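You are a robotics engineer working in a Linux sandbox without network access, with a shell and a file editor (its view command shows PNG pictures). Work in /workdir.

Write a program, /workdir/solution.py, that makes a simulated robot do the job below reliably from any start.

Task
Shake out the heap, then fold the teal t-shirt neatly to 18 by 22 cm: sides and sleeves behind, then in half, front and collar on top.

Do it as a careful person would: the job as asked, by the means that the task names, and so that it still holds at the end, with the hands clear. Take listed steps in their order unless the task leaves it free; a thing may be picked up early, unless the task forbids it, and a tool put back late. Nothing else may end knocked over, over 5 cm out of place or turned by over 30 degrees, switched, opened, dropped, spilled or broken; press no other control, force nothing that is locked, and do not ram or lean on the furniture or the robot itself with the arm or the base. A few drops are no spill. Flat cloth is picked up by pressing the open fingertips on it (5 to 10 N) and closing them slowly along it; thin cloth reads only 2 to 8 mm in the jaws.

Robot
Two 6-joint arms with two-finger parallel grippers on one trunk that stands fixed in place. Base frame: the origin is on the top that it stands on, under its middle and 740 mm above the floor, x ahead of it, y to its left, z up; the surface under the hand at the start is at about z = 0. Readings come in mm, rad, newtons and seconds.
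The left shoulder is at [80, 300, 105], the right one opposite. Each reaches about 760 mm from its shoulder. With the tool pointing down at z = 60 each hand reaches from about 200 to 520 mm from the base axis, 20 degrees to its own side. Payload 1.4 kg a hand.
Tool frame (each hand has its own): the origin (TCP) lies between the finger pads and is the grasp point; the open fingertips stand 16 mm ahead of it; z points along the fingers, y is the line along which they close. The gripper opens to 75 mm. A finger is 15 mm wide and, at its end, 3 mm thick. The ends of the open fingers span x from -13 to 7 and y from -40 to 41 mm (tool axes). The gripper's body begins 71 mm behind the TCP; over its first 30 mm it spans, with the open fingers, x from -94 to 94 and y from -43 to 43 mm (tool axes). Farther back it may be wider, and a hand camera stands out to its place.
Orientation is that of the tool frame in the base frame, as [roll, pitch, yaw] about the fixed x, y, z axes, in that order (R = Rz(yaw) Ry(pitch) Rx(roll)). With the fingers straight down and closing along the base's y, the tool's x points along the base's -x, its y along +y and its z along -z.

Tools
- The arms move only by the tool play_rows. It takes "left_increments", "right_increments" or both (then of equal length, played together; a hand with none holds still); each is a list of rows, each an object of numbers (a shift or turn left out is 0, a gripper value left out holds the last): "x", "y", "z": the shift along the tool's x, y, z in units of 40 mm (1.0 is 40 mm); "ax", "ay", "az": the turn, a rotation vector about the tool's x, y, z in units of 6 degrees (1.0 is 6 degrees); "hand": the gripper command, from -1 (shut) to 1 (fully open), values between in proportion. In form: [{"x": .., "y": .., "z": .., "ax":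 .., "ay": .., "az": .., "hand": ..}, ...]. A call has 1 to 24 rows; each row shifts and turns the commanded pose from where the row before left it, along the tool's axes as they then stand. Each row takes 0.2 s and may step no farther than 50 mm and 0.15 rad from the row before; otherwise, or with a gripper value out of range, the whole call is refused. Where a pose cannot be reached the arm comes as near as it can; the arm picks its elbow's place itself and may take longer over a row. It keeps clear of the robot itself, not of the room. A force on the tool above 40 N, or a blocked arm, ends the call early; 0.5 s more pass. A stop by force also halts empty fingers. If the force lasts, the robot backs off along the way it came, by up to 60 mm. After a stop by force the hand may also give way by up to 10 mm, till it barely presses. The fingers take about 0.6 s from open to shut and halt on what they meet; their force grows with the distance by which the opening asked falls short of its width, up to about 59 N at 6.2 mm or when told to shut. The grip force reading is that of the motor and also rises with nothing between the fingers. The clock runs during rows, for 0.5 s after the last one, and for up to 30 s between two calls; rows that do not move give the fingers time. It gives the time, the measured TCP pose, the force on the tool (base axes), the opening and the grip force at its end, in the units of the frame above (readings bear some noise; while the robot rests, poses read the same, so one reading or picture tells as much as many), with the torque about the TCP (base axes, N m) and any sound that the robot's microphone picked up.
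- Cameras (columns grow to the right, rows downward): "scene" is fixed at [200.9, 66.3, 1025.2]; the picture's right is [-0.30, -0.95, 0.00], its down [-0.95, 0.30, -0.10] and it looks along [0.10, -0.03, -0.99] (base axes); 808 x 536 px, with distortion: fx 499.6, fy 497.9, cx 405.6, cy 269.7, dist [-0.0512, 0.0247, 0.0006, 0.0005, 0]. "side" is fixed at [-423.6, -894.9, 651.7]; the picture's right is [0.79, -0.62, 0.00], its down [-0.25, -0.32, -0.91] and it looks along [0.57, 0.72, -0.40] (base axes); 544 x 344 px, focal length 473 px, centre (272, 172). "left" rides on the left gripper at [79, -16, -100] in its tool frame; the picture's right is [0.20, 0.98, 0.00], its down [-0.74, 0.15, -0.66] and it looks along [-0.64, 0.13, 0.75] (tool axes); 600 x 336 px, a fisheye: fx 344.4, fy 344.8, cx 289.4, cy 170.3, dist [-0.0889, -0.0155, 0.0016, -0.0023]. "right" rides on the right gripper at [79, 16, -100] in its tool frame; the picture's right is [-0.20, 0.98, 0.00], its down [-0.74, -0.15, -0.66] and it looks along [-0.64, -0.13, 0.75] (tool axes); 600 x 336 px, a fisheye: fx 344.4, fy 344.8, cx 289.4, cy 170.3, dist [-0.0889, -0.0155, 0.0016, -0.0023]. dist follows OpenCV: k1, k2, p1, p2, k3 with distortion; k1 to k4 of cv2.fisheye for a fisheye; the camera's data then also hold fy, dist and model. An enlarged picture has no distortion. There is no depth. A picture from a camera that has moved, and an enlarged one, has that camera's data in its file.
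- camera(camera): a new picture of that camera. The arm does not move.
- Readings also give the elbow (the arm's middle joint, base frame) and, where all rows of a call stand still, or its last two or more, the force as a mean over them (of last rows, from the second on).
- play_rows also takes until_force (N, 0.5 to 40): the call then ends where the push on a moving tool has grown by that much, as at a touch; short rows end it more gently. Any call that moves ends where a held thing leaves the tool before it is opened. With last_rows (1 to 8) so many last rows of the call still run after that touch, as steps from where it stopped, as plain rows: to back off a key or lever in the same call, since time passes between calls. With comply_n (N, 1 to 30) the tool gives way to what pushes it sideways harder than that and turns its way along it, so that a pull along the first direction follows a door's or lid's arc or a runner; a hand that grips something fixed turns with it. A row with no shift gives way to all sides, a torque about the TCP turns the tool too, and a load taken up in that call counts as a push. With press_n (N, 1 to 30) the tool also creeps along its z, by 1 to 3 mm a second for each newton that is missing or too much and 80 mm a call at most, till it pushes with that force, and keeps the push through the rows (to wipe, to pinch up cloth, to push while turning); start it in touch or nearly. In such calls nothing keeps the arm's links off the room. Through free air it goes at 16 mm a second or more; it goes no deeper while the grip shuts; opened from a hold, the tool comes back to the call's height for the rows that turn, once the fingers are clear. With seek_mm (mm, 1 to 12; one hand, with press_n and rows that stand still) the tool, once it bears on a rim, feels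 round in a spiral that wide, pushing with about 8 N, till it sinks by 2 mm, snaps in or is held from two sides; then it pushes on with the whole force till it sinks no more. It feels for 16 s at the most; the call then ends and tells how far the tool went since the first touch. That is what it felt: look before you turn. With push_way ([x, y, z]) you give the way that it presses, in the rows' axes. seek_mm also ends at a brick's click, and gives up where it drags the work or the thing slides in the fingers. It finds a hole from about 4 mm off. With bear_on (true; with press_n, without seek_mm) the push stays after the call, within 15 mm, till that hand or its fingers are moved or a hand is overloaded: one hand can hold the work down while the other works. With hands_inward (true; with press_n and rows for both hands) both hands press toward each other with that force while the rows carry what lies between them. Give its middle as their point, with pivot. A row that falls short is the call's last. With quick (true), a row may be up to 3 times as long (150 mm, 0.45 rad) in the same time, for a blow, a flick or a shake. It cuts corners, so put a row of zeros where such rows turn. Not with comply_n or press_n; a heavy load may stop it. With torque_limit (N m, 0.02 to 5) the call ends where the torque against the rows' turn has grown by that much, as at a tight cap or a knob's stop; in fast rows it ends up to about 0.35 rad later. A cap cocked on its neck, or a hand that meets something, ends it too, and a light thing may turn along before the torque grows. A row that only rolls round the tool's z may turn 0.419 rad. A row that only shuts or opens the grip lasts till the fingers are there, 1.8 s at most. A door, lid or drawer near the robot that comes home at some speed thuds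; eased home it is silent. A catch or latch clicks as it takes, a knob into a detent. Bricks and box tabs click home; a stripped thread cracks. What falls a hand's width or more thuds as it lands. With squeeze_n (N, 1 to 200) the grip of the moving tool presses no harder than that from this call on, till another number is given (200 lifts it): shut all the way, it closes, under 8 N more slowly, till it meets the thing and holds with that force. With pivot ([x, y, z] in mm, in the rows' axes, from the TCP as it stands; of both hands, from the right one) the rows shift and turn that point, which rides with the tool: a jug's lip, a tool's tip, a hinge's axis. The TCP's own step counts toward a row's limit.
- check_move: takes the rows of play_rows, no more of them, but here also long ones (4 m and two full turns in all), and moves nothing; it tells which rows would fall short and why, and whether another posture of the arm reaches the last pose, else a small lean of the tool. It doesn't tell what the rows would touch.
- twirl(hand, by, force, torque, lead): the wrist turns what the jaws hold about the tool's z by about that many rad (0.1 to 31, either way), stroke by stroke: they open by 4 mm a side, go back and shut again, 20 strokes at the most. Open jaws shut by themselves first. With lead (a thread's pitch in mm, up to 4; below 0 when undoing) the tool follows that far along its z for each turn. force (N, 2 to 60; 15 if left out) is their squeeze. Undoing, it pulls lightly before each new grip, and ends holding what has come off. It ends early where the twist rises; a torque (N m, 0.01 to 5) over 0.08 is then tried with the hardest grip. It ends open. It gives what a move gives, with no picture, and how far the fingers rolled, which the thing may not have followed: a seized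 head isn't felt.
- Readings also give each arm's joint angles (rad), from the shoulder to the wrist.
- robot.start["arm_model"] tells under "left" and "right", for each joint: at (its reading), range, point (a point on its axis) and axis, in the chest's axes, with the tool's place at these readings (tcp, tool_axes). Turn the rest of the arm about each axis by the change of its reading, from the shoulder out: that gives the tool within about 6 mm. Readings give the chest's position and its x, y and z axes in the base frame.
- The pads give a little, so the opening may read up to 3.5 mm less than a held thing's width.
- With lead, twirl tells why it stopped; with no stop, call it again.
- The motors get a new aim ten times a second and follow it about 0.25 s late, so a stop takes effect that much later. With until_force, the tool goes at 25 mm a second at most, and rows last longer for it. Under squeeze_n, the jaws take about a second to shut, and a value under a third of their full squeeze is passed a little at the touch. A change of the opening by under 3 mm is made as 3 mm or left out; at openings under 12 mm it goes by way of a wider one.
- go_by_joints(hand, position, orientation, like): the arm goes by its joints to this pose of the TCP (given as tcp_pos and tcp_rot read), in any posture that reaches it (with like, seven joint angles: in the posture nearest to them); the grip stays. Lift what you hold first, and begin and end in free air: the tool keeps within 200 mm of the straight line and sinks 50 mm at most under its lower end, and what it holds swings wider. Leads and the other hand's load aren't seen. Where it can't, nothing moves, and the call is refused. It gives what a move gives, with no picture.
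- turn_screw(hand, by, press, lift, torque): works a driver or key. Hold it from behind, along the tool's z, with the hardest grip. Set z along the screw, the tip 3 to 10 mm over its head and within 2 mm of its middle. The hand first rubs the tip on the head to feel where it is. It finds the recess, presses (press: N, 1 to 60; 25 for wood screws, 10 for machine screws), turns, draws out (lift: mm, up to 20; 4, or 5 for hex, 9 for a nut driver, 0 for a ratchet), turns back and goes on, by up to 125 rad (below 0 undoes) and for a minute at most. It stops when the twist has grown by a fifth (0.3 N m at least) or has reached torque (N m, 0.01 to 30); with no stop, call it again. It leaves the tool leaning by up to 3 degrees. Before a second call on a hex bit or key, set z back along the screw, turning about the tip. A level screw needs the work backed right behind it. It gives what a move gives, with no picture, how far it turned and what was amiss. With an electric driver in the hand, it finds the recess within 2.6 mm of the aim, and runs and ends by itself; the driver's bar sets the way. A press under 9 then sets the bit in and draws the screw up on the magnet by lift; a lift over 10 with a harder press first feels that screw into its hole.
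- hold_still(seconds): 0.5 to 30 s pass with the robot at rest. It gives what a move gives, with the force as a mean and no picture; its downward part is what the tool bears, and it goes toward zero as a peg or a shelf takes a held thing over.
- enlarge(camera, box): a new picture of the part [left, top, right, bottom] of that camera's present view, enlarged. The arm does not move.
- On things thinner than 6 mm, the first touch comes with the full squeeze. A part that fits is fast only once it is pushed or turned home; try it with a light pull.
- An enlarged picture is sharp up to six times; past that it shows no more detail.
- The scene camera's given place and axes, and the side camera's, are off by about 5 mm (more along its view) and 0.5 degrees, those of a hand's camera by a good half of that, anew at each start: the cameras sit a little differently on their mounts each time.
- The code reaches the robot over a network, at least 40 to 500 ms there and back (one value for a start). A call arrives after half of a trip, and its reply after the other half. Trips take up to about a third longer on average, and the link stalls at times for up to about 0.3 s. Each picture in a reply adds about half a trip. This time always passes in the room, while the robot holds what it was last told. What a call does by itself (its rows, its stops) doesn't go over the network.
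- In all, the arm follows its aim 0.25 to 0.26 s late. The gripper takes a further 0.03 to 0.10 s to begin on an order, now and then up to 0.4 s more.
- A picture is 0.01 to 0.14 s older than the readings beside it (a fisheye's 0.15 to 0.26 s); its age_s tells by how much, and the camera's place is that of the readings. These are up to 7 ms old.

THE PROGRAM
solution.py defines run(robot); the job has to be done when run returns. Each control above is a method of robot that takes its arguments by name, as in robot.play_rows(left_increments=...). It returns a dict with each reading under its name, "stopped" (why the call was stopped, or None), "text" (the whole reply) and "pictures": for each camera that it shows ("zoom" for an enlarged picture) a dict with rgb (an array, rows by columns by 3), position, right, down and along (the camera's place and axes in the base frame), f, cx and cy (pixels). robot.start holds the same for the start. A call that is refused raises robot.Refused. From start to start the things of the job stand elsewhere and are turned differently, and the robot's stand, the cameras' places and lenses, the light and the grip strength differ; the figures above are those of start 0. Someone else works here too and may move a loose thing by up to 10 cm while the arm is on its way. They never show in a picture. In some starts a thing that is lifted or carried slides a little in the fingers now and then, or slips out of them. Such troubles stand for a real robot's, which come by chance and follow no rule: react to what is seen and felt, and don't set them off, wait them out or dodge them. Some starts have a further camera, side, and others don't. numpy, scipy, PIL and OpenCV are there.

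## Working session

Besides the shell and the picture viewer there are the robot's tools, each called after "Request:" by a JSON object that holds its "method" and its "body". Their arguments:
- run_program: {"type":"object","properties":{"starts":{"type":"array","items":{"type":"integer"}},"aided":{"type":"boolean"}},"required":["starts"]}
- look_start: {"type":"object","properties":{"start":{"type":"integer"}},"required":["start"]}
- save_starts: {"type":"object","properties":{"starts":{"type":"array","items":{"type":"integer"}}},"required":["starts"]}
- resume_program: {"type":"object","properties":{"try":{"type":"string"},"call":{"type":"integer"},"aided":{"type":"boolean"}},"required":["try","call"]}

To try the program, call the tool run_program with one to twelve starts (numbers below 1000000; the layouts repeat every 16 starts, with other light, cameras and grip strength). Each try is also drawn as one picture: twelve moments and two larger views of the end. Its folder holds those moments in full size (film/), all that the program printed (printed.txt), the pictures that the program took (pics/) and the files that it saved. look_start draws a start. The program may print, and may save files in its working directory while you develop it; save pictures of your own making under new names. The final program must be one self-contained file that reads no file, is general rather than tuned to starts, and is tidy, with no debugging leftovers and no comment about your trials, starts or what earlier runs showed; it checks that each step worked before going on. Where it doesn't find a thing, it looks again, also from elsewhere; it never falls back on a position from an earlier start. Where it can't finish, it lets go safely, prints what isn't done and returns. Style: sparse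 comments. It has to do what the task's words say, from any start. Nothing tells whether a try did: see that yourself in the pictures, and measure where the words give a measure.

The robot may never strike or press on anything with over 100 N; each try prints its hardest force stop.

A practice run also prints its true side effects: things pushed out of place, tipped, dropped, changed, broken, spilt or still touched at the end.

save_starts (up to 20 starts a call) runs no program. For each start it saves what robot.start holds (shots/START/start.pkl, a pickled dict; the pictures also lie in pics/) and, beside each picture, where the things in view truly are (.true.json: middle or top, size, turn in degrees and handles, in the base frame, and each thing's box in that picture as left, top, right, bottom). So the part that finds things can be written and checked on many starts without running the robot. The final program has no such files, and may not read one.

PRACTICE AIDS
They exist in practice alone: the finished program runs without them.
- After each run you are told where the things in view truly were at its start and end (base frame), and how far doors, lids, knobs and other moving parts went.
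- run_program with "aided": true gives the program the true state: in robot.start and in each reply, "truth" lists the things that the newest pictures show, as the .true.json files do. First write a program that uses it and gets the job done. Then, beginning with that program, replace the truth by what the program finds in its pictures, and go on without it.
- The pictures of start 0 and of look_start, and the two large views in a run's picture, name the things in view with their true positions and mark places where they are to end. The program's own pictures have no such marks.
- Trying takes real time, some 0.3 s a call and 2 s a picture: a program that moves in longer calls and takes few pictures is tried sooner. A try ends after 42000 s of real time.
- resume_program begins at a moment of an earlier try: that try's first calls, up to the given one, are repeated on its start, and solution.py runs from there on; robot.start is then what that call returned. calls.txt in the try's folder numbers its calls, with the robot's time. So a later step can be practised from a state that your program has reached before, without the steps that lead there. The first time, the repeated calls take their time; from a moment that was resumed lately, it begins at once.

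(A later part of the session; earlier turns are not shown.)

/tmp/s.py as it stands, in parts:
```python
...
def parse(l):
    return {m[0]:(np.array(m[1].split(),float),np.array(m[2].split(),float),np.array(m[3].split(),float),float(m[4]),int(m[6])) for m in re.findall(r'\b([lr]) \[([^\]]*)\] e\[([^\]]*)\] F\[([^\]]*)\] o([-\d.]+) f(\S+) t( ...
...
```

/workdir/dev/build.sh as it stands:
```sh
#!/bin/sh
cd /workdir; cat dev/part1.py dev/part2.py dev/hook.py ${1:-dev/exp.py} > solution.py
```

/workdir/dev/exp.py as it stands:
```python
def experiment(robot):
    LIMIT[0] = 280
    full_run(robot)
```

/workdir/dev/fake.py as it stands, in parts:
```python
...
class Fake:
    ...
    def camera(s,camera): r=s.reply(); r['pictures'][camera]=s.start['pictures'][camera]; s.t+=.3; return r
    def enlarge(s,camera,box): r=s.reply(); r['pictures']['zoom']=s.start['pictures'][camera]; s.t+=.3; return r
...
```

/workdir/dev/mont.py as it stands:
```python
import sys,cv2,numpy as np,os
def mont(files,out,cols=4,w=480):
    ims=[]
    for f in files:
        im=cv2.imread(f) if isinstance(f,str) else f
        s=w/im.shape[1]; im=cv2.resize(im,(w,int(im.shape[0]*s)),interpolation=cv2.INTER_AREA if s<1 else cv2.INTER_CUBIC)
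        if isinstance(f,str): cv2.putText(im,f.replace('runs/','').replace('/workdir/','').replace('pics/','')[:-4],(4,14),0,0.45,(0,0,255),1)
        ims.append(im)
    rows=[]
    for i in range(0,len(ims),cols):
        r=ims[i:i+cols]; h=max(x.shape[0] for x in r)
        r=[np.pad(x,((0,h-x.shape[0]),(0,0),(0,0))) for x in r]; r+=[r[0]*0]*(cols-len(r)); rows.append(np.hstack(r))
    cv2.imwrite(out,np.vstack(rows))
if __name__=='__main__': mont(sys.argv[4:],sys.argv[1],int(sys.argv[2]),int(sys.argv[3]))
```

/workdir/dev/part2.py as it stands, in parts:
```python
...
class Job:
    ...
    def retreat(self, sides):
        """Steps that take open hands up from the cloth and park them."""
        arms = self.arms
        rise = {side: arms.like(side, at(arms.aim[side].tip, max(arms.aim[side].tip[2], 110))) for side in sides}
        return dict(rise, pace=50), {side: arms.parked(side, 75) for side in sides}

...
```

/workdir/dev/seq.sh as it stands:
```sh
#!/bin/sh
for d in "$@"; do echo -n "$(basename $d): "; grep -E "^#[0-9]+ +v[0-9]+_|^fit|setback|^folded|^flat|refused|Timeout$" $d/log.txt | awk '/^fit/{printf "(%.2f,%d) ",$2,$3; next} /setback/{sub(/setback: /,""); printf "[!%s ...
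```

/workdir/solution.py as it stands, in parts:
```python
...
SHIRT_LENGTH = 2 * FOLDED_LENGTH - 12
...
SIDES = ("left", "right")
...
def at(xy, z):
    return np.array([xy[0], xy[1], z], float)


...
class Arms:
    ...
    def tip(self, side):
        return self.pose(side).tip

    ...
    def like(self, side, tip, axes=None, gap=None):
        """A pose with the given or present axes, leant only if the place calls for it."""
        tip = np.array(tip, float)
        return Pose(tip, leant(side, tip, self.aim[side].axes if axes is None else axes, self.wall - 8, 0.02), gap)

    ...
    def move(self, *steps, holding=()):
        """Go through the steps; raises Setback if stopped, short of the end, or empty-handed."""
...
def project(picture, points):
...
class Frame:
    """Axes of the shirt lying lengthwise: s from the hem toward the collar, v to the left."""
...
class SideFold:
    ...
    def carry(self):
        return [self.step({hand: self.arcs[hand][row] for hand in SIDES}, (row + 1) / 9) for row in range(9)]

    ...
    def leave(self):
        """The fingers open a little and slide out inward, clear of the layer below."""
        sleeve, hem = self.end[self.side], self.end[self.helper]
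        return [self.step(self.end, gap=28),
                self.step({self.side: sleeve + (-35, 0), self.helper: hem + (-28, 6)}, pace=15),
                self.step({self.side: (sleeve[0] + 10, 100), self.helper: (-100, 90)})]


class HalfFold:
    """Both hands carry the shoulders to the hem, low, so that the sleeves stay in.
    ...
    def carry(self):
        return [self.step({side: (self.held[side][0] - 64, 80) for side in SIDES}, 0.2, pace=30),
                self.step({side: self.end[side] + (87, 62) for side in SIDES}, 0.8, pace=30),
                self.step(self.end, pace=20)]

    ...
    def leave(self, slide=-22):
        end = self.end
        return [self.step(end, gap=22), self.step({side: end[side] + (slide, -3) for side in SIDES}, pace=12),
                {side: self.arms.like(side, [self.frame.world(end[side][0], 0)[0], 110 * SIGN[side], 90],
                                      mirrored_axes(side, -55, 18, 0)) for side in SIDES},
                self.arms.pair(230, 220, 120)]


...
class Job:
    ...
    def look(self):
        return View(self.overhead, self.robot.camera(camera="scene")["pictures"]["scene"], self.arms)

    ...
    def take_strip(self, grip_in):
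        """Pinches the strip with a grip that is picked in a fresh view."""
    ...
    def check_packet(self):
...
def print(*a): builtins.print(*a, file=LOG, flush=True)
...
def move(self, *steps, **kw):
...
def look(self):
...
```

```bash
cd /workdir; sh dev/seq.sh runs/032_*; for s in 128 133 137 129; do ls runs/032_start$s | grep pkl | tr '\n' ' '; echo; done; sed -n '/take_st/,/folded/p' runs/032_start137/log.txt | cut -c1-260 | head -60
```

```text
032_start128: 01th:25 (0.51,0) 02tt:56 03tt:57 04sd:80 (0.75,0) 05rp:82 06sd:90 (0.98,0) 07th:94 (0.97,0) 08ly:114 09ly:135 flat? 10fs:135 11fs:61 12fs:100 13fs:36 14fi:74 15ts:74 16fi:71 xx17c_:33 <209x209 0.93 5869> [!it measures 20.9 by 21.0 cm, or is uneven] 18th:33 (0.66,0) 19tt:29 20tt:67 21sd:87 (0.75,0) 22rp:87 23sd:93 (0.97,0) 24th:104 (0.97,0) 25ly:109 26ly:133 flat? 27fs:133 TIMEOUT
032_start129: 01th:27 (0.45,0) 02tt:60 03tt:56 04sd:82 (0.74,0) 05rp:81 06sd:95 (0.97,0) 07th:96 (0.97,0) 08ly:105 09ly:133 flat? 10fs:133 11fs:65 12fs:102 13fs:36 14fi:70 15ts:70 16fi:71 xx17c_:31 <177x221 0.98 5246> 
032_start130: 01th:26 (0.58,0) 02tt:42 03tt:50 04sd:76 (0.70,0) 05rp:84 06sd:56 (0.74,0) 07tt:36 08tt:52 09tt:49 10sd:59 (0.54,0) 11rp:60 12sd:46 (0.63,0) 13tt:53 14tt:51 15sd:59 (0.51,0) 16rp:59 17sd:41 (0.59,0) 18tt:46 19tt:51 20sd:62 (0.62,0) 21rp:65 TIMEOUT
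032_start131: 01th:26 (0.52,0) 02tt:54 03tt:51 04sd:78 (0.72,0) 05rp:79 06sd:85 (0.98,0) 07th:89 (0.99,0) 08ly:112 09ly:134 flat? 10fs:134 11fs:63 12fs:102 13fs:43 14fi:74 15ts:74 16fi:71 xx17c_:36 <184x222 0.95 5661> 
032_start132: 01th:25 (0.49,0) 02tt:56 03tt:55 04sd:74 (0.71,0) 05rp:77 06sd:90 (0.97,0) 07th:94 (0.96,0) 08ly:115 09ly:135 flat? 10fs:135 11fs:62 12fs:102 13fs:33 14fi:68 15ts:68 16fi:66 xx17c_:29 <178x215 0.97 5898> 
032_start133: 01th:24 (0.52,0) [!the left hand caught no cloth] 02tt:37 03tt:58 04sd:76 (0.77,0) 05rp:80 06sd:88 (0.99,0) 07th:99 (1.00,0) 08ly:116 09tt:67 10tt:43 11sd:87 (0.74,0) 12rp:92 13sd:82 (0.97,0) 14th:99 (0.97,0) 15ly:116 16ly:133 flat? 17fs:133 18fs:63 19fs:98 20fs:26 21fi:67 22ts:67 23fi:59 xx24c_:29 <196x214 0.90 6377> 
032_start134: 01th:27 (0.53,0) 02tt:44 03tt:58 04sd:78 (0.73,0) 05rp:80 06sd:88 (0.99,0) 07th:94 (0.99,0) 08ly:114 09ly:135 flat? 10fs:135 11fs:58 12fs:99 13fs:38 14fi:72 15ts:72 16fi:67 xx[!a move fell short] 17th:36 (0.62,0) 18tt:34 19tt:68 20sd:86 (0.77,0) 21rp:90 22sd:95 (0.99,0) 23th:101 (1.00,0) 24ly:113 25ly:134 flat? 26fs:134 TIMEOUT
032_start135: 01th:27 (0.50,0) 02tt:50 03tt:46 04sd:87 (0.75,0) 05rp:85 06sd:92 (0.97,0) 07th:94 (0.98,0) 08ly:111 09ly:135 flat? 10fs:135 11fs:58 12fs:101 13fs:37 14fi:69 15ts:69 16fi:69 xx17c_:30 <180x212 0.97 5593> 
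032_start136: 01th:25 (0.54,0) 02tt:47 03tt:59 04sd:64 (0.70,0) 05rp:69 06sd:91 (0.66,0) 07tt:57 08tt:52 09sd:70 (0.72,0) 10rp:76 11sd:89 (0.97,0) 12th:95 (0.97,0) 13ly:116 14ly:133 flat? 15fs:133 16fs:63 17fs:106 18fs:34 19fi:71 20ts:71 21fi:65 xxx22c_:29 <184x213 0.96 6165> 
032_start137: 01th:27 (0.52,0) 02tt:44 03tt:51 04sd:75 (0.75,0) 05rp:77 06sd:92 (0.99,0) 07th:97 (1.00,0) 08ly:110 09ly:132 flat? 10fs:132 11fs:65 12fs:100 13fs:40 14fi:73 15ts:73 16fi:72 xx17c_:39 <207x220 0.91 5019> [!it measures 20.7 by 22.1 cm, or is uneven] 18th:39 (0.62,0) 19tt:37 20tt:52 21sd:65 (0.75,0) 22rp:65 23sd:80 (0.99,0) 24th:82 (0.98,0) 25ly:106 26ly:128 flat? 27fs:128 28fs:59 29fs:97 30fs:46 31fi:70 32ts:70 33fi:69 xxTIMEOUT
032_start146: 01th:26 (0.57,0) 02tt:39 03tt:58 04sd:57 (0.68,0) 05rp:58 06sd:59 (0.64,0) 07tt:48 08tt:46 09sd:51 (0.60,0) 10rp:58 11rp:58 12sd:34 (0.69,0) 13tt:51 14tt:54 15sd:68 (0.68,0) 16rp:74 17sd:39 (0.86,0) 18tt:49 19tt:41 TIMEOUT
032_start162: 01th:24 (0.56,0) 02tt:43 03tt:46 04sd:61 (0.62,0) 05rp:67 06sd:42 (0.71,0) 07tt:47 08tt:54 09sd:60 (0.80,0) 10rp:64 11sd:30 (0.73,0) 12tt:48 13tt:52 14sd:60 (0.64,0) 15rp:60 16sd:63 (0.64,0) 17tt:41 18tt:48 19sd:62 (0.66,0) 20rp:65 TIMEOUT
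v01_take_hold.pkl v02_take_tail.pkl v03_take_tail.pkl v04_spread.pkl v05_regrip.pkl v06_spread.pkl v07_take_hold.pkl v08_lay_by_hem.pkl v09_lay_by_hem.pkl v10_fold_side.pkl v11_fold_side.pkl v12_fold_side.pkl v13_fold_side.pkl v14_fold_in_half.pkl v15_take_strip.pkl v16_fold_in_half.pkl v17_check_packet.pkl v18_take_hold.pkl v19_take_tail.pkl v20_take_tail.pkl v21_spread.pkl v22_regrip.pkl v23_spread.pkl v24_take_hold.pkl v25_lay_by_hem.pkl v26_lay_by_hem.pkl v27_fold_side.pkl 
v01_take_hold.pkl v02_take_tail.pkl v03_take_tail.pkl v04_spread.pkl v05_regrip.pkl v06_spread.pkl v07_take_hold.pkl v08_lay_by_hem.pkl v09_take_tail.pkl v10_take_tail.pkl v11_spread.pkl v12_regrip.pkl v13_spread.pkl v14_take_hold.pkl v15_lay_by_hem.pkl v16_lay_by_hem.pkl v17_fold_side.pkl v18_fold_side.pkl v19_fold_side.pkl v20_fold_side.pkl v21_fold_in_half.pkl v22_take_strip.pkl v23_fold_in_half.pkl v24_check_packet.pkl 
v01_take_hold.pkl v02_take_tail.pkl v03_take_tail.pkl v04_spread.pkl v05_regrip.pkl v06_spread.pkl v07_take_hold.pkl v08_lay_by_hem.pkl v09_lay_by_hem.pkl v10_fold_side.pkl v11_fold_side.pkl v12_fold_side.pkl v13_fold_side.pkl v14_fold_in_half.pkl v15_take_strip.pkl v16_fold_in_half.pkl v17_check_packet.pkl v18_take_hold.pkl v19_take_tail.pkl v20_take_tail.pkl v21_spread.pkl v22_regrip.pkl v23_spread.pkl v24_take_hold.pkl v25_lay_by_hem.pkl v26_lay_by_hem.pkl v27_fold_side.pkl v28_fold_side.pkl v29_fold_side.pkl v30_fold_side.pkl v31_fold_in_half.pkl v32_take_strip.pkl v33_fold_in_half.pkl 
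v01_take_hold.pkl v02_take_tail.pkl v03_take_tail.pkl v04_spread.pkl v05_regrip.pkl v06_spread.pkl v07_take_hold.pkl v08_lay_by_hem.pkl v09_lay_by_hem.pkl v10_fold_side.pkl v11_fold_side.pkl v12_fold_side.pkl v13_fold_side.pkl v14_fold_in_half.pkl v15_take_strip.pkl v16_fold_in_half.pkl v17_check_packet.pkl 
#71    v15_take_strip area 73501 print 0
frame [ 67.49 -26.42] [1.   0.06] 430.5263478840437
   side left [83. 85. 85. 87. 88. 88. 89. 90. 88. 88. 87. 88. 88. 89. 91. 92. 92.]
   side right [82. 79. 85. 86. 88. 88. 89. 90. 90. 90. 88. 88. 89. 89. 86. 79. 72.]
    pinch left [477.43  72.34] closing 48 fingers [ 0.4  -0.35 -0.85]
    pinch right [476.65 -57.92] closing 138 fingers [ 0.35  0.4  -0.85]
#73 [129.3|4436] grasp l [477  77  62] e[-1  4  2] F[-4  3 -2] o35.7 f0 t0 | r [477 -62  63] e[ 0 -4  3] F[1 0 0] o36.1 f0 t-0
#75 [130.7|4460] grasp l [480  71   2] e[4 1 9] F[1 0 1] o35.7 f0 t0 | r [485 -53  12] e[10  2 19] F[1 0 6] o36.1 f0 t-1
#76 [132.2|4514] grasp l [484  67  -2] e[ 8 -3 15] F[1 0 2] o0.0 f41 t0 | r [483 -50  12] e[ 9  5 19] F[0 0 3] o2.3 f52 t-0
#77 [133.8|4571] grasp l [476  65   2] e[ 3 -1  9] F[ 1 -1  2] o36.1 f0 t-4 | r [479 -52  12] e[4 2 9] F[2 1 3] o2.3 f52 t0
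#78 [135.5|4636] grasp l [480  60   0] e[ 7 -6 17] F[-1  1  4] o1.9 f52 t-4
#79 [136.9|4698] fold_in_half l [508  61  21] e[-2 -1  3] F[-3  1 -1] o1.9 f52 t-4 | r [507 -49  21] e[-1  1  3] F[-4 -1 -1] o2.3 f52 t0
#80    v16_fold_in_half area 72351 print 0
frame [ 99.72 -12.95] [1.   0.02] 434.96247019810187
   side left [84. 84. 86. 86. 87. 88. 90. 89. 89. 89. 88. 89. 88. 89. 91. 87.]
   side right [81. 80. 85. 87. 87. 89. 89. 90. 89. 90. 89. 87. 88. 88. 88. 81.]
   halffold ((-80, 26, 15), -10) {'left': array([409.36,  66.82]), 'right': array([406.94, -43.82])}
plan refused left hand would fall short: row 11 (row 11: the arm would meet the robot's body; short by 22.0 mm and 0.0 rad; another posture of the arm reaches the last pose)
right hand would fall short: row 11 (row 11: the arm would meet the robot's body; short by 15.0 mm and 0.0 rad; another posture of the arm 
   halffold ((-80, 30, 15), -10) {'left': array([409.36,  66.82]), 'right': array([406.94, -43.82])}
plan refused left hand would fall short: row 10, 11 (row 10: the arm would meet the robot's body; short by 15.0 mm and 0.017 rad; another posture of the arm reaches the last pose)
right hand would fall short: row 10, 11 (row 10: the arm would meet the robot's body; short by 13.0 mm and 0.017 rad; another posture
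   halffold ((-70, 26, 8), -10) {'left': array([409.36,  66.82]), 'right': array([406.94, -43.82])}
    ? arms apart (14, 'row', 20, 'balls', 5, 5)
#84 [141.8|4899] fold_in_half l [121  52  22] e[ 2 -3  4] F[2 0 1] o1.9 f52 t7 | r [128 -52  24] e[4 5 6] F[0 1 2] o2.7 f52 t-7
    ? arms apart (14, 'row', 2, 'balls', 5, 5)
#85 [149.6|5160] fold_in_half l [289 410 165] e[-1  0  0] F[-2 -2 -1] o74.9 f0 t0 | r [ 291 -410  165] e[1 0 0] F[-2  1 -3] o74.9 f0 t-0
#86    v17_check_packet area 39775 print 5118
folded 207.2483367919922 220.9607391357422 0.9105828618906273 5019 64.03124237432849
#158    v32_take_strip area 70863 print 0
frame [ 64.26 -35.83] [0.99 0.12] 430.5927767386461
   side left [81. 82. 84. 86. 87. 87. 87. 87. 87. 84. 83. 82. 84. 86. 91. 89. 80.]
   side right [81. 94. 80. 80. 84. 86. 88. 89. 90. 89. 87. 87. 87. 87. 85. 81. 55.]
    pinch left [460.26  87.25] closing 52 fingers [ 0.42 -0.33 -0.85]
    pinch right [464.42 -43.18] closing 142 fingers [ 0.33  0.42 -0.85]
#160 [276.0|7800] grasp l [459  91  62] e[-2  4  2] F[-3  2  0] o36.1 f0 t-0 | r [463 -47  64] e[-1 -4  4] F[-4 -2 -2] o36.1 f0 t-0
#162 [277.4|7816] grasp l [465  86   2] e[6 1 9] F[2 0 2] o36.1 f0 t0 | r [471 -39  11] e[ 8  2 18] F[-1  0  3] o36.1 f0 t-1
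#163 [278.8|7846] grasp l [469  81   0] e[10 -5 17] F[1 0 3] o2.7 f52 t0 | r [471 -36  12] e[ 8  4 20] F[-1 -1  4] o3.0 f52 t-1
#164 [280.2|7877] fold_in_half l [500  84  20] e[-3 -1  2] F[-4  1 -2] o2.7 f52 t-0 | r [502 -32  23] e[-2  0  5] F[-3 -2 -1] o3.0 f52 t-0
#165    v33_fold_in_half area 69423 print 0
frame [ 99.54 -27.99] [0.99 0.11] 431.3179424221723
   side left [81. 81. 83. 85. 85. 86. 86. 86. 85. 85. 83. 82. 84. 86. 91. 77.]
   side right [78. 93. 82. 79. 84. 85. 86. 88. 89. 88. 85. 85. 86. 87. 86.]
   halffold ((-80, 26, 15), -10) {'left': array([409.94,  68.09]), 'right': array([400.08, -47.62])}
plan refused left hand would fall short: row 10, 11 (row 10: the arm would meet the robot's body; short by 15.0 mm and 0.035 rad; another posture of the arm reaches the last pose)
   halffold ((-80, 30, 15), -10) {'left': array([409.94,  68.09]), 'right': array([400.08, -47.62])}
plan refused left hand would fall short: row 9, 10, 11, 12 (row 9: the arm would meet the robot's body; short by 12.0 mm and 0.017 rad; another posture of the arm reaches the last pose)
right hand would fall short: row 11 (row 11: the arm would meet the robot's body; short by 24.0 mm and 0.0 rad; another posture
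   halffold ((-70, 26, 8), -10) {'left': array([409.94,  68.09]), 'right': array([400.08, -47.62])}
Traceback (most recent call last):
  File "solution.py", line 1173, in run
    try: experiment(Spy(robot))
         ~~~~~~~~~~^^^^^^^^^^^^
  File "solution.py", line 1177, in experiment
    full_run(robot)
    ~~~~~~~~^^^^^^^
  File "solution.py", line 1066, in run
    stage()
    ~~~~~^^
  File "solution.py", line 1031, in fold_in_half
```

```bash
cd /workdir; python3 dev/top.py dev/m.png 3 runs/032_start128/v15*.pkl runs/032_start133/v22*.pkl runs/032_start137/v15*.pkl runs/032_start128/v17*.pkl runs/032_start133/v24*.pkl runs/032_start137/v17*.pkl; for s in 128 129 131 132 133 135 136 137; do echo $s; grep -B6 -m1 check_packet runs/032_start$s/log.txt | grep -E "halffold|fold_in_half" | tail -3 | cut -c1-200; done; sed -n 70,88p runs/032_start137/calls.txt | cut -c1-200
```

```text
128
   halffold ((-70, 26, 8), -10) {'left': array([416.04,  60.96]), 'right': array([406.78, -47.74])}
#82 [162.3|5137] fold_in_half l [93 67 24] e[ 1 -5  6] F[2 0 1] o1.6 f59 t7 | r [ 96 -31  26] e[3 6 8] F[2 0 2] o2.4 f59 t-7
#83 [166.2|5262] fold_in_half l [290 410 164] e[ 0  0 -1] F[-2 -1 -2] o75.0 f0 t1 | r [ 291 -410  164] e[ 1  0 -1] F[-2  1 -2] o74.7 f0 t-0
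129
   halffold ((-70, 26, 8), -10) {'left': array([414.48,  65.94]), 'right': array([414.4, -46.9])}
#81 [147.3|4655] fold_in_half l [119  55  23] e[ 4 -3  5] F[0 0 2] o1.9 f60 t7 | r [120 -51  23] e[4 4 5] F[2 1 1] o1.9 f60 t-8
#82 [150.7|4776] fold_in_half l [289 411 167] e[-1  1  2] F[-3 -2 -2] o75.1 f0 t0 | r [ 289 -412  164] e[-1 -2 -1] F[-3  2 -2] o74.8 f0 t-1
131
   halffold ((-70, 26, 8), -10) {'left': array([416.53,  62.38]), 'right': array([412.02, -47.27])}
#82 [144.6|4811] fold_in_half l [96 55 23] e[ 3 -6  5] F[2 1 2] o2.4 f51 t7 | r [101 -41  25] e[3 8 7] F[1 1 2] o2.4 f51 t-7
#83 [152.5|5099] fold_in_half l [290 411 165] e[0 1 0] F[-1 -2 -2] o74.9 f0 t0 | r [ 292 -408  165] e[2 2 0] F[-1  1 -2] o74.9 f0 t-0
132
   halffold ((-70, 26, 8), -10) {'left': array([413.33,  62.23]), 'right': array([410.56, -49.44])}
#82 [160.5|5557] fold_in_half l [118  57  26] e[ 2 -5  8] F[2 0 3] o2.2 f55 t7 | r [123 -45  25] e[3 4 7] F[ 1 -1  2] o2.2 f55 t-7
#83 [168.6|5731] fold_in_half l [291 409 167] e[ 1 -1  2] F[-1 -1 -3] o74.9 f0 t0 | r [ 290 -410  164] e[ 0  0 -1] F[-2  2 -3] o74.9 f0 t-0
133
   halffold ((-70, 26, 8), -10) {'left': array([408.15,  63.52]), 'right': array([409.85, -43.32])}
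#128 [224.2|7032] fold_in_half l [100  42  25] e[ 2 -5  7] F[ 0 -1  2] o2.2 f53 t7 | r [103 -50  31] e[ 1 10 13] F[1 0 2] o2.6 f54 t-7
#129 [232.0|7245] fold_in_half l [292 409 169] e[ 2 -1  4] F[-2 -1 -2] o75.0 f0 t0 | r [ 293 -408  165] e[3 2 0] F[-2  2 -2] o75.0 f0 t-0
135
   halffold ((-70, 26, 8), -10) {'left': array([412.79,  62.28]), 'right': array([412.24, -51.01])}
#82 [143.2|4719] fold_in_half l [120  63  25] e[ 2 -8  7] F[1 0 2] o1.7 f55 t7 | r [118 -36  28] e[ 2  6 10] F[ 2 -1  3] o2.3 f55 t-7
#83 [151.1|5038] fold_in_half l [288 409 162] e[-2 -1 -3] F[-1 -2 -2] o74.8 f0 t0 | r [ 290 -411  166] e[ 0 -1  1] F[-2  2 -2] o75.1 f0 t-0
136
   halffold ((-55, 28, 0), -10) {'left': array([410.09,  58.23]), 'right': array([409.6 , -54.66])}
#111 [217.8|6868] fold_in_half l [126  67  26] e[ 4 -6  8] F[1 0 3] o2.2 f58 t0 | r [125 -34  27] e[3 6 9] F[1 0 3] o2.5 f58 t0
#112 [225.8|7088] fold_in_half l [291 410 165] e[1 0 0] F[-1 -1 -3] o75.0 f0 t0 | r [ 289 -412  164] e[-1 -2 -1] F[-2  1 -2] o75.0 f0 t-1
137
   halffold ((-70, 26, 8), -10) {'left': array([409.36,  66.82]), 'right': array([406.94, -43.82])}
#84 [141.8|4899] fold_in_half l [121  52  22] e[ 2 -3  4] F[2 0 1] o1.9 f52 t7 | r [128 -52  24] e[4 5 6] F[0 1 2] o2.7 f52 t-7
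#85 [149.6|5160] fold_in_half l [289 410 165] e[-1  0  0] F[-2 -2 -1] o74.9 f0 t0 | r [ 291 -410  165] e[1 0 0] F[-2  1 -3] o74.9 f0 t-0
70 127.0 s enlarge
71 127.2 s camera
72 127.4 s enlarge
73 129.3 s play_rows
74 129.4 s camera
75 130.7 s play_rows
76 132.2 s play_rows
77 133.8 s play_rows
78 135.5 s play_rows
79 136.9 s play_rows
80 137.0 s camera
81 137.3 s check_move
82 137.4 s check_move
83 137.5 s check_move
84 141.8 s play_rows
85 149.6 s play_rows
86 149.7 s camera
87 149.9 s enlarge
88 151.6 s play_rows
```

View /workdir/dev/m.png

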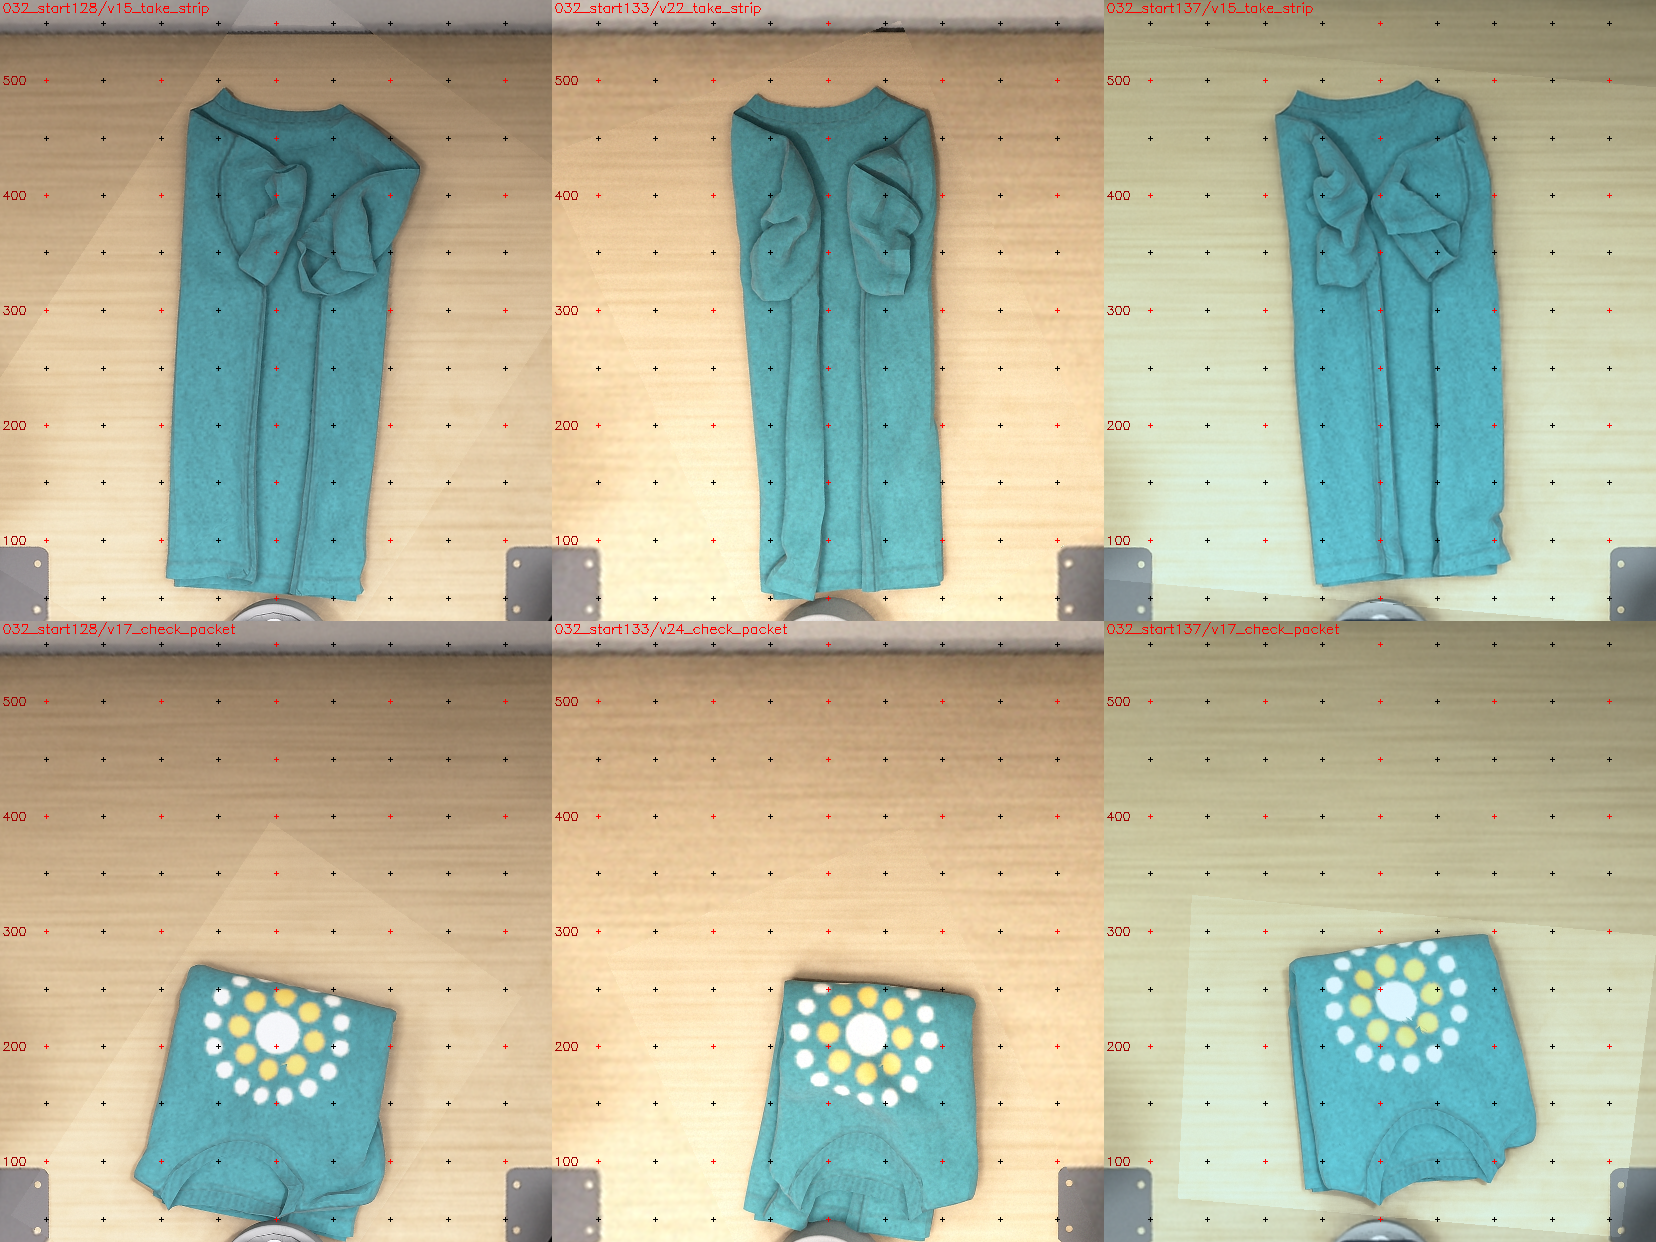

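```bash
cd /workdir; cat > dev/shots.py <<'EOF'
def shots(job, tag, cams=('scene', 'side', 'left', 'right')):
    r = job.robot
    for cam in cams:
        try:
            p = r.camera(camera=cam)['pictures'][cam]
            if cam in ('scene', 'side'):
                P = np.array([[[x, y, z] for x in (40, 330) for y in (-150, 150) for z in (0, 60)]], float)
                uv = project(p, P)[0]; h, w = p['rgb'].shape[:2]
                box = [max(uv[:, 0].min(), 0), max(uv[:, 1].min(), 0), min(uv[:, 0].max(), w - 1), min(uv[:, 1].max(), h - 1)]
                z = r.enlarge(camera=cam, box=[int(v) for v in box])['pictures']['zoom']
                if cam == 'scene': pickle.dump({'scene': p, 'zoom': z}, open(f'w{tag}.pkl', 'wb'))
                p = z
            cv2.imwrite(f's{tag}_{cam}.jpg', p['rgb'][..., ::-1])
        except r.Refused as e: print('no', cam, e)
EOF
cat dev/shots.py > dev/exp_leave.py; cat >> dev/exp_leave.py <<'EOF'
def experiment(robot):
    job = Job(robot); arms = job.arms
    frame = job.take_strip(HalfFold.at_shoulders)
    way = max(0, min(100 + SHIRT_LENGTH - frame.origin[0] - frame.length, arms.wall - 46 - max(arms.tip(side)[0] for side in SIDES)))
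    arms.move(dict({side: arms.like(side, at(arms.tip(side)[:2] + way * frame.along, 18)) for side in SIDES}, pace=14), holding=SIDES)
    frame = Frame(job.look(), SIDES)
    fold = HalfFold(arms, frame, (-70, 26, 8), -10)
    arms.move(*fold.carry(), holding=SIDES); shots(job, '1')
    for i, step in enumerate(fold.leave()):
        arms.move(step); print(arms.state['text']); shots(job, str(i + 2))
    job.check_packet()
EOF
sh dev/build.sh dev/exp_leave.py; python3 -c "import ast;ast.parse(open('solution.py').read())"
```

```text
(no output)
```

Request:
{"method": "resume_program", "body": {"try": "032_start137", "call": 71, "aided": true}}

```text
start 137: the program ran to its end; ended at 152 s after 48 calls; force stops 0; side effects: none; picture: runs/034_start137/film.png
truly, at the start (base frame, mm): teal t-shirt middle [236.0, -255.0, 32.0], its own corners (two of the hem, then the upper outer ends) [[204.0, -273.0, 2.0], [231.0, -219.0, 1.0], [235.0, -159.0, 1.0], [265.0, -311.0, 1.0]], the middle of its top edge [258.0, -236.0, 61.0], 19% lying open; black diamond middle [260.0, -567.0, 17.0], turned -106.0 degrees; beige diamond middle [185.0, -567.0, 8.0], turned -68.0 degrees; gold diamond middle [260.0, -652.0, 13.0], turned -64.0 degrees; beige diamond middle [110.0, -567.0, 8.0], turned -94.0 degrees; black diamond middle [185.0, -652.0, 17.0], turned -111.0 degrees
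truly, at the end (base frame, mm): teal t-shirt middle [185.0, -20.0, 15.0], its own corners (two of the hem, then the upper outer ends) [[84.0, -48.0, 15.0], [82.0, -5.0, 16.0], [213.0, 47.0, 14.0], [202.0, -20.0, 6.0]], the middle of its top edge [80.0, -12.0, 24.0], 26% lying open; black diamond middle [260.0, -567.0, 17.0], turned -106.0 degrees; beige diamond middle [185.0, -567.0, 8.0], turned -68.0 degrees; beige diamond middle [110.0, -567.0, 8.0], turned -94.0 degrees; gold diamond middle [260.0, -652.0, 13.0], turned -64.0 degrees; black diamond middle [185.0, -652.0, 17.0], turned -111.0 degrees; beige diamond middle [110.0, -652.0, 8.0], turned -70.0 degrees
```

```bash
cd /workdir; ls runs | tail -3; cut -c1-240 runs/034_start137/log.txt | grep -v "^left_\|^right_\|^chest"; ls runs/034_start137; cd runs/034_start137; python3 ../../dev/mont.py ../../dev/m.png 5 380 s?_scene.jpg s?_side.jpg s?_left.jpg s?_right.jpg
```

```text
032_start162
033_start0
034_start137
began 17:50:31 /workdir/runs/034_start137
#1    v01_take_strip area 73488 print 0 open 0.5 top 62.0 [[71, -50, 17], [73, -5, 17], [396, 53, 26], [372, -13, 26], [487, 20, 2]]
frame [ 67.93 -26.31] [1.   0.06] 431.09910895073915
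   side left [84. 85. 85. 87. 87. 89. 89. 89. 88. 88. 87. 88. 89. 90. 91. 93. 93.]
   side right [82. 80. 84. 87. 87. 89. 89. 89. 90. 90. 88. 88. 88. 89. 86. 79. 72.]
    pinch left [477.45  72.99] closing 48 fingers [ 0.4  -0.35 -0.85]
    pinch right [477.17 -57.25] closing 138 fingers [ 0.35  0.4  -0.85]
#3 [129.7|1513] grasp l [475  78  59] e[-2  5 -1] F[-3  2 -1] o35.7 f0 t0 | r [480 -60  67] e[ 3 -3  7] F[-4 -2  0] o36.1 f0 t1
#5 [131.1|1521] grasp l [479  72   0] e[3 2 7] F[1 0 1] o35.7 f0 t1 | r [484 -52  11] e[ 8  1 18] F[1 0 6] o36.1 f1 t0
#6 [132.5|1538] grasp l [484  67  -2] e[ 9 -3 17] F[-1  2  5] o1.5 f52 t1 | r [487 -48  12] e[11  5 20] F[0 0 4] o2.3 f52 t0
#7 [133.9|1556] experiment l [512  69  19] e[-2  1  1] F[-4  2  0] o1.5 f52 t0 | r [517 -44  26] e[1 3 8] F[-4 -2 -1] o2.3 f52 t1
#8    v02_experiment area 73061 print 0 open 0.5 top 49.0 [[108, -48, 17], [106, -4, 17], [434, 53, 27], [410, -13, 25], [525, 22, 4]]
frame [101.72 -29.02] [1.   0.07] 441.4232695059596
   side left [86. 86. 86. 87. 88. 88. 89. 89. 87. 88. 87. 87. 88. 91. 92. 89.]
   side right [78. 84. 86. 87. 88. 88. 89. 90. 89. 90. 89. 87. 88. 89. 87. 81.]
   halffold ((-70, 26, 8), -10) {'left': array([415.83,  69.85]), 'right': array([412.84, -43.24])}
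   ! ["left hand out of reach, approached as far as the arm can: row 19 (row 19: the arm would meet the robot's body; short by 13.0 mm and 0.017 rad)"]
#9 [138.6|1633] experiment l [123  41  29] e[0 0 0] F[1 0 1] o1.5 f52 t7 | r [129 -61  29] e[ 7 10 11] F[1 0 1] o2.3 f52 t-7
   ! ["left hand out of reach, approached as far as the arm can: row 1 (row 1: the arm would meet the robot's body; short by 15.0 mm and 0.017 rad)"]
#16 [140.9|1690] experiment l [122  41  29] e[0 0 0] F[ 0 -1  1] o21.7 f0 t7 | r [128 -61  29] e[ 6 10 11] F[0 1 1] o22.4 f0 t-7
clock: 140.9
left hand out of reach, approached as far as the arm can: row 1 (row 1: the arm would meet the robot's body; short by 15.0 mm and 0.017 rad)
left joints allow a turn about the tool's z of: [0.0, -1.92]
right joints allow a turn about the tool's z of: [2.094, -2.443]
#23 [143.2|1739] experiment l [87 43 13] e[-2  3 -2] F[1 0 1] o21.7 f0 t7 | r [105 -61  25] e[ 5 11 10] F[2 0 0] o22.4 f0 t-7
clock: 143.2
left joints allow a turn about the tool's z of: [0.175, -1.745]
right joints allow a turn about the tool's z of: [1.92, -0.524]
#30 [145.3|1784] experiment l [116 115  82] e[ 0  5 -8] F[-1  0 -2] o21.7 f0 t1 | r [ 121 -107   91] e[2 3 1] F[-1 -1 -1] o22.4 f0 t-0
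clock: 145.3
left joints allow a turn about the tool's z of: [2.618, -1.745]
right joints allow a turn about the tool's z of: [1.745, -2.618]
#37 [147.7|1805] experiment l [227 225 116] e[-3  5 -4] F[ 0 -1  0] o21.7 f0 t1 | r [ 233 -218  123] e[3 2 3] F[-1  0  0] o22.4 f0 t0
clock: 147.7
left joints allow a turn about the tool's z of: [2.269, -2.269]
right joints allow a turn about the tool's z of: [2.269, -2.269]
#44 [150.3|1815] survey l [288 412 164] e[-2  2 -1] F[-1 -1 -3] o74.9 f0 t1 | r [ 290 -409  164] e[ 0  1 -1] F[ 0  0 -1] o74.9 f0 t0
#47    v03_check_packet area 35138 print 2875 open 0.26 top 42.0 [[84, -48, 15], [82, -5, 16], [213, 47, 14], [202, -20, 6], [80, -12, 24]]
folded 190.0 218.0 0.9423466924191212 5119 76.32168761236873
calls.txt
film
film.png
log.txt
pics
printed.txt
s1_left.jpg
s1_right.jpg
s1_scene.jpg
s1_side.jpg
s2_left.jpg
s2_right.jpg
s2_scene.jpg
s2_side.jpg
s3_left.jpg
s3_right.jpg
s3_scene.jpg
s3_side.jpg
s4_left.jpg
s4_right.jpg
s4_scene.jpg
s4_side.jpg
s5_left.jpg
s5_right.jpg
s5_scene.jpg
s5_side.jpg
solution.py
v01_take_strip.jpg
v01_take_strip.pkl
v02_experiment.jpg
v02_experiment.pkl
v03_check_packet.jpg
v03_check_packet.pkl
w1.pkl
w2.pkl
w3.pkl
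w4.pkl
w5.pkl
z01_take_strip.jpg
z03_check_packet.jpg
```

View /workdir/dev/m.png

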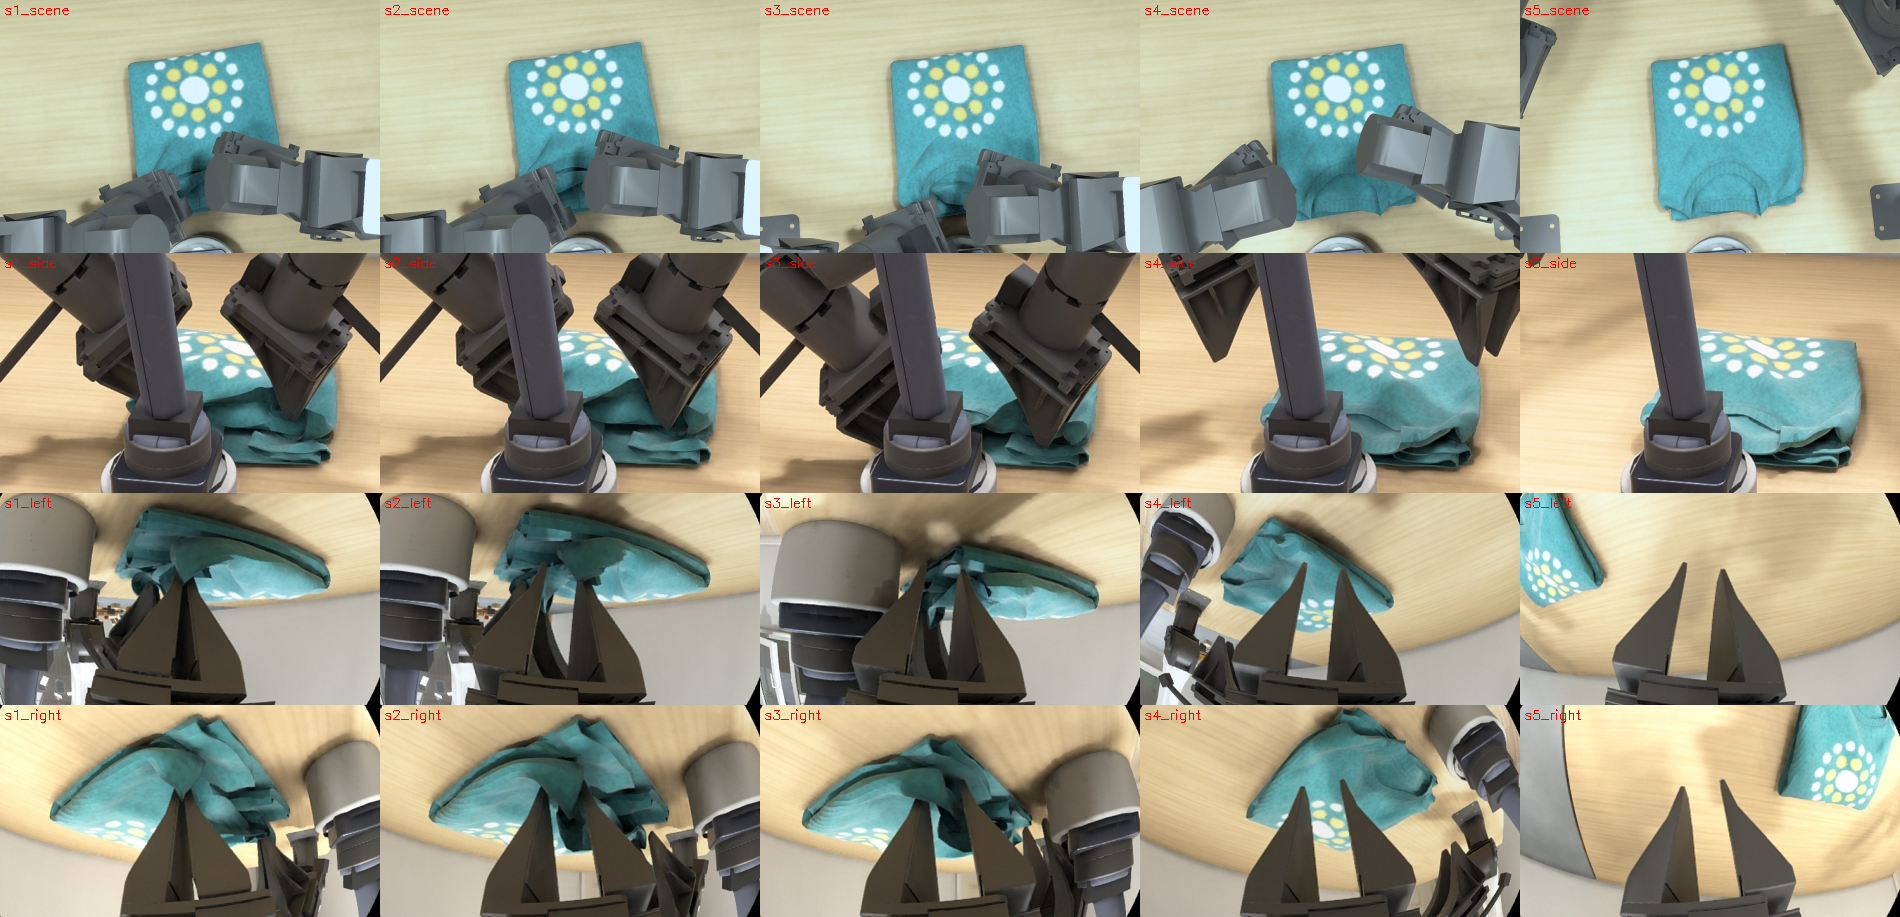

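```bash
cd /workdir; tail -48 runs/034_start137/calls.txt | tr '\n' ';'; ls runs/034_start137/film; python3 - <<'EOF'
s=open('/workdir/dev/exp_leave.py').read()
a=s.index("    arms.move(*fold.carry()")
s=s[:a]+"""    arms.move(*fold.carry(), holding=SIDES); shots(job, '1', ('scene',))
    real = robot.r.play_rows
    def spy(**k):
        for key, rows in k.items():
            if key != 'quick':
                for r in rows: print('   ', key[0], {a: round(b, 2) for a, b in r.items()})
        robot.last = real(**k); return robot.last
    robot.play_rows = spy
    arms.move(*fold.leave(), job.retreat(SIDES)[1]); print(arms.state['text'])
    job.check_packet()
"""
open('/workdir/dev/exp_leave2.py','w').write(s)
EOF
sh dev/build.sh dev/exp_leave2.py
```

```text
72 127.6 s camera;73 127.8 s enlarge;74 129.7 s play_rows;75 129.8 s camera;76 131.1 s play_rows;77 132.5 s play_rows;78 133.9 s play_rows;79 134.1 s camera;80 138.6 s play_rows;81 138.7 s camera;82 138.8 s enlarge;83 139.0 s camera;84 139.2 s enlarge;85 139.3 s camera;86 139.5 s camera;87 140.9 s play_rows;88 141.0 s camera;89 141.2 s enlarge;90 141.4 s camera;91 141.6 s enlarge;92 141.7 s camera;93 141.9 s camera;94 143.2 s play_rows;95 143.3 s camera;96 143.4 s enlarge;97 143.6 s camera;98 143.8 s enlarge;99 143.9 s camera;100 144.1 s camera;101 145.3 s play_rows;102 145.4 s camera;103 145.6 s enlarge;104 145.7 s camera;105 145.9 s enlarge;106 146.1 s camera;107 146.2 s camera;108 147.7 s play_rows;109 147.8 s camera;110 148.0 s enlarge;111 148.2 s camera;112 148.3 s enlarge;113 148.5 s camera;114 148.7 s camera;115 150.3 s play_rows;116 151.2 s go_by_joints;117 152.0 s go_by_joints;118 152.1 s camera;119 152.3 s enlarge;00_0s.png
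01_20s.png
02_33s.png
03_50s.png
04_67s.png
05_84s.png
06_109s.png
07_123s.png
08_130s.png
09_141s.png
10_145s.png
11_152s.png
```

Request:
{"method": "resume_program", "body": {"try": "032_start137", "call": 71, "aided": true}}

```text
start 137: the program ran to its end; ended at 147 s after 14 calls; force stops 0; side effects: none; picture: runs/035_start137/film.png
truly, at the start (base frame, mm): teal t-shirt middle [236.0, -255.0, 32.0], its own corners (two of the hem, then the upper outer ends) [[204.0, -273.0, 2.0], [231.0, -219.0, 1.0], [235.0, -159.0, 1.0], [265.0, -311.0, 1.0]], the middle of its top edge [258.0, -236.0, 61.0], 19% lying open; black diamond middle [260.0, -567.0, 17.0], turned -106.0 degrees; beige diamond middle [185.0, -567.0, 8.0], turned -68.0 degrees; gold diamond middle [260.0, -652.0, 13.0], turned -64.0 degrees; beige diamond middle [110.0, -567.0, 8.0], turned -94.0 degrees; black diamond middle [185.0, -652.0, 17.0], turned -111.0 degrees
truly, at the end (base frame, mm): teal t-shirt middle [179.0, -14.0, 15.0], its own corners (two of the hem, then the upper outer ends) [[85.0, -43.0, 13.0], [76.0, -6.0, 14.0], [204.0, 51.0, 11.0], [201.0, -16.0, 5.0]], the middle of its top edge [70.0, -13.0, 20.0], 26% lying open; black diamond middle [260.0, -567.0, 17.0], turned -106.0 degrees; beige diamond middle [185.0, -567.0, 8.0], turned -68.0 degrees; beige diamond middle [110.0, -567.0, 8.0], turned -94.0 degrees; gold diamond middle [260.0, -652.0, 13.0], turned -64.0 degrees; black diamond middle [185.0, -652.0, 17.0], turned -111.0 degrees; beige diamond middle [110.0, -652.0, 8.0], turned -70.0 degrees
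```

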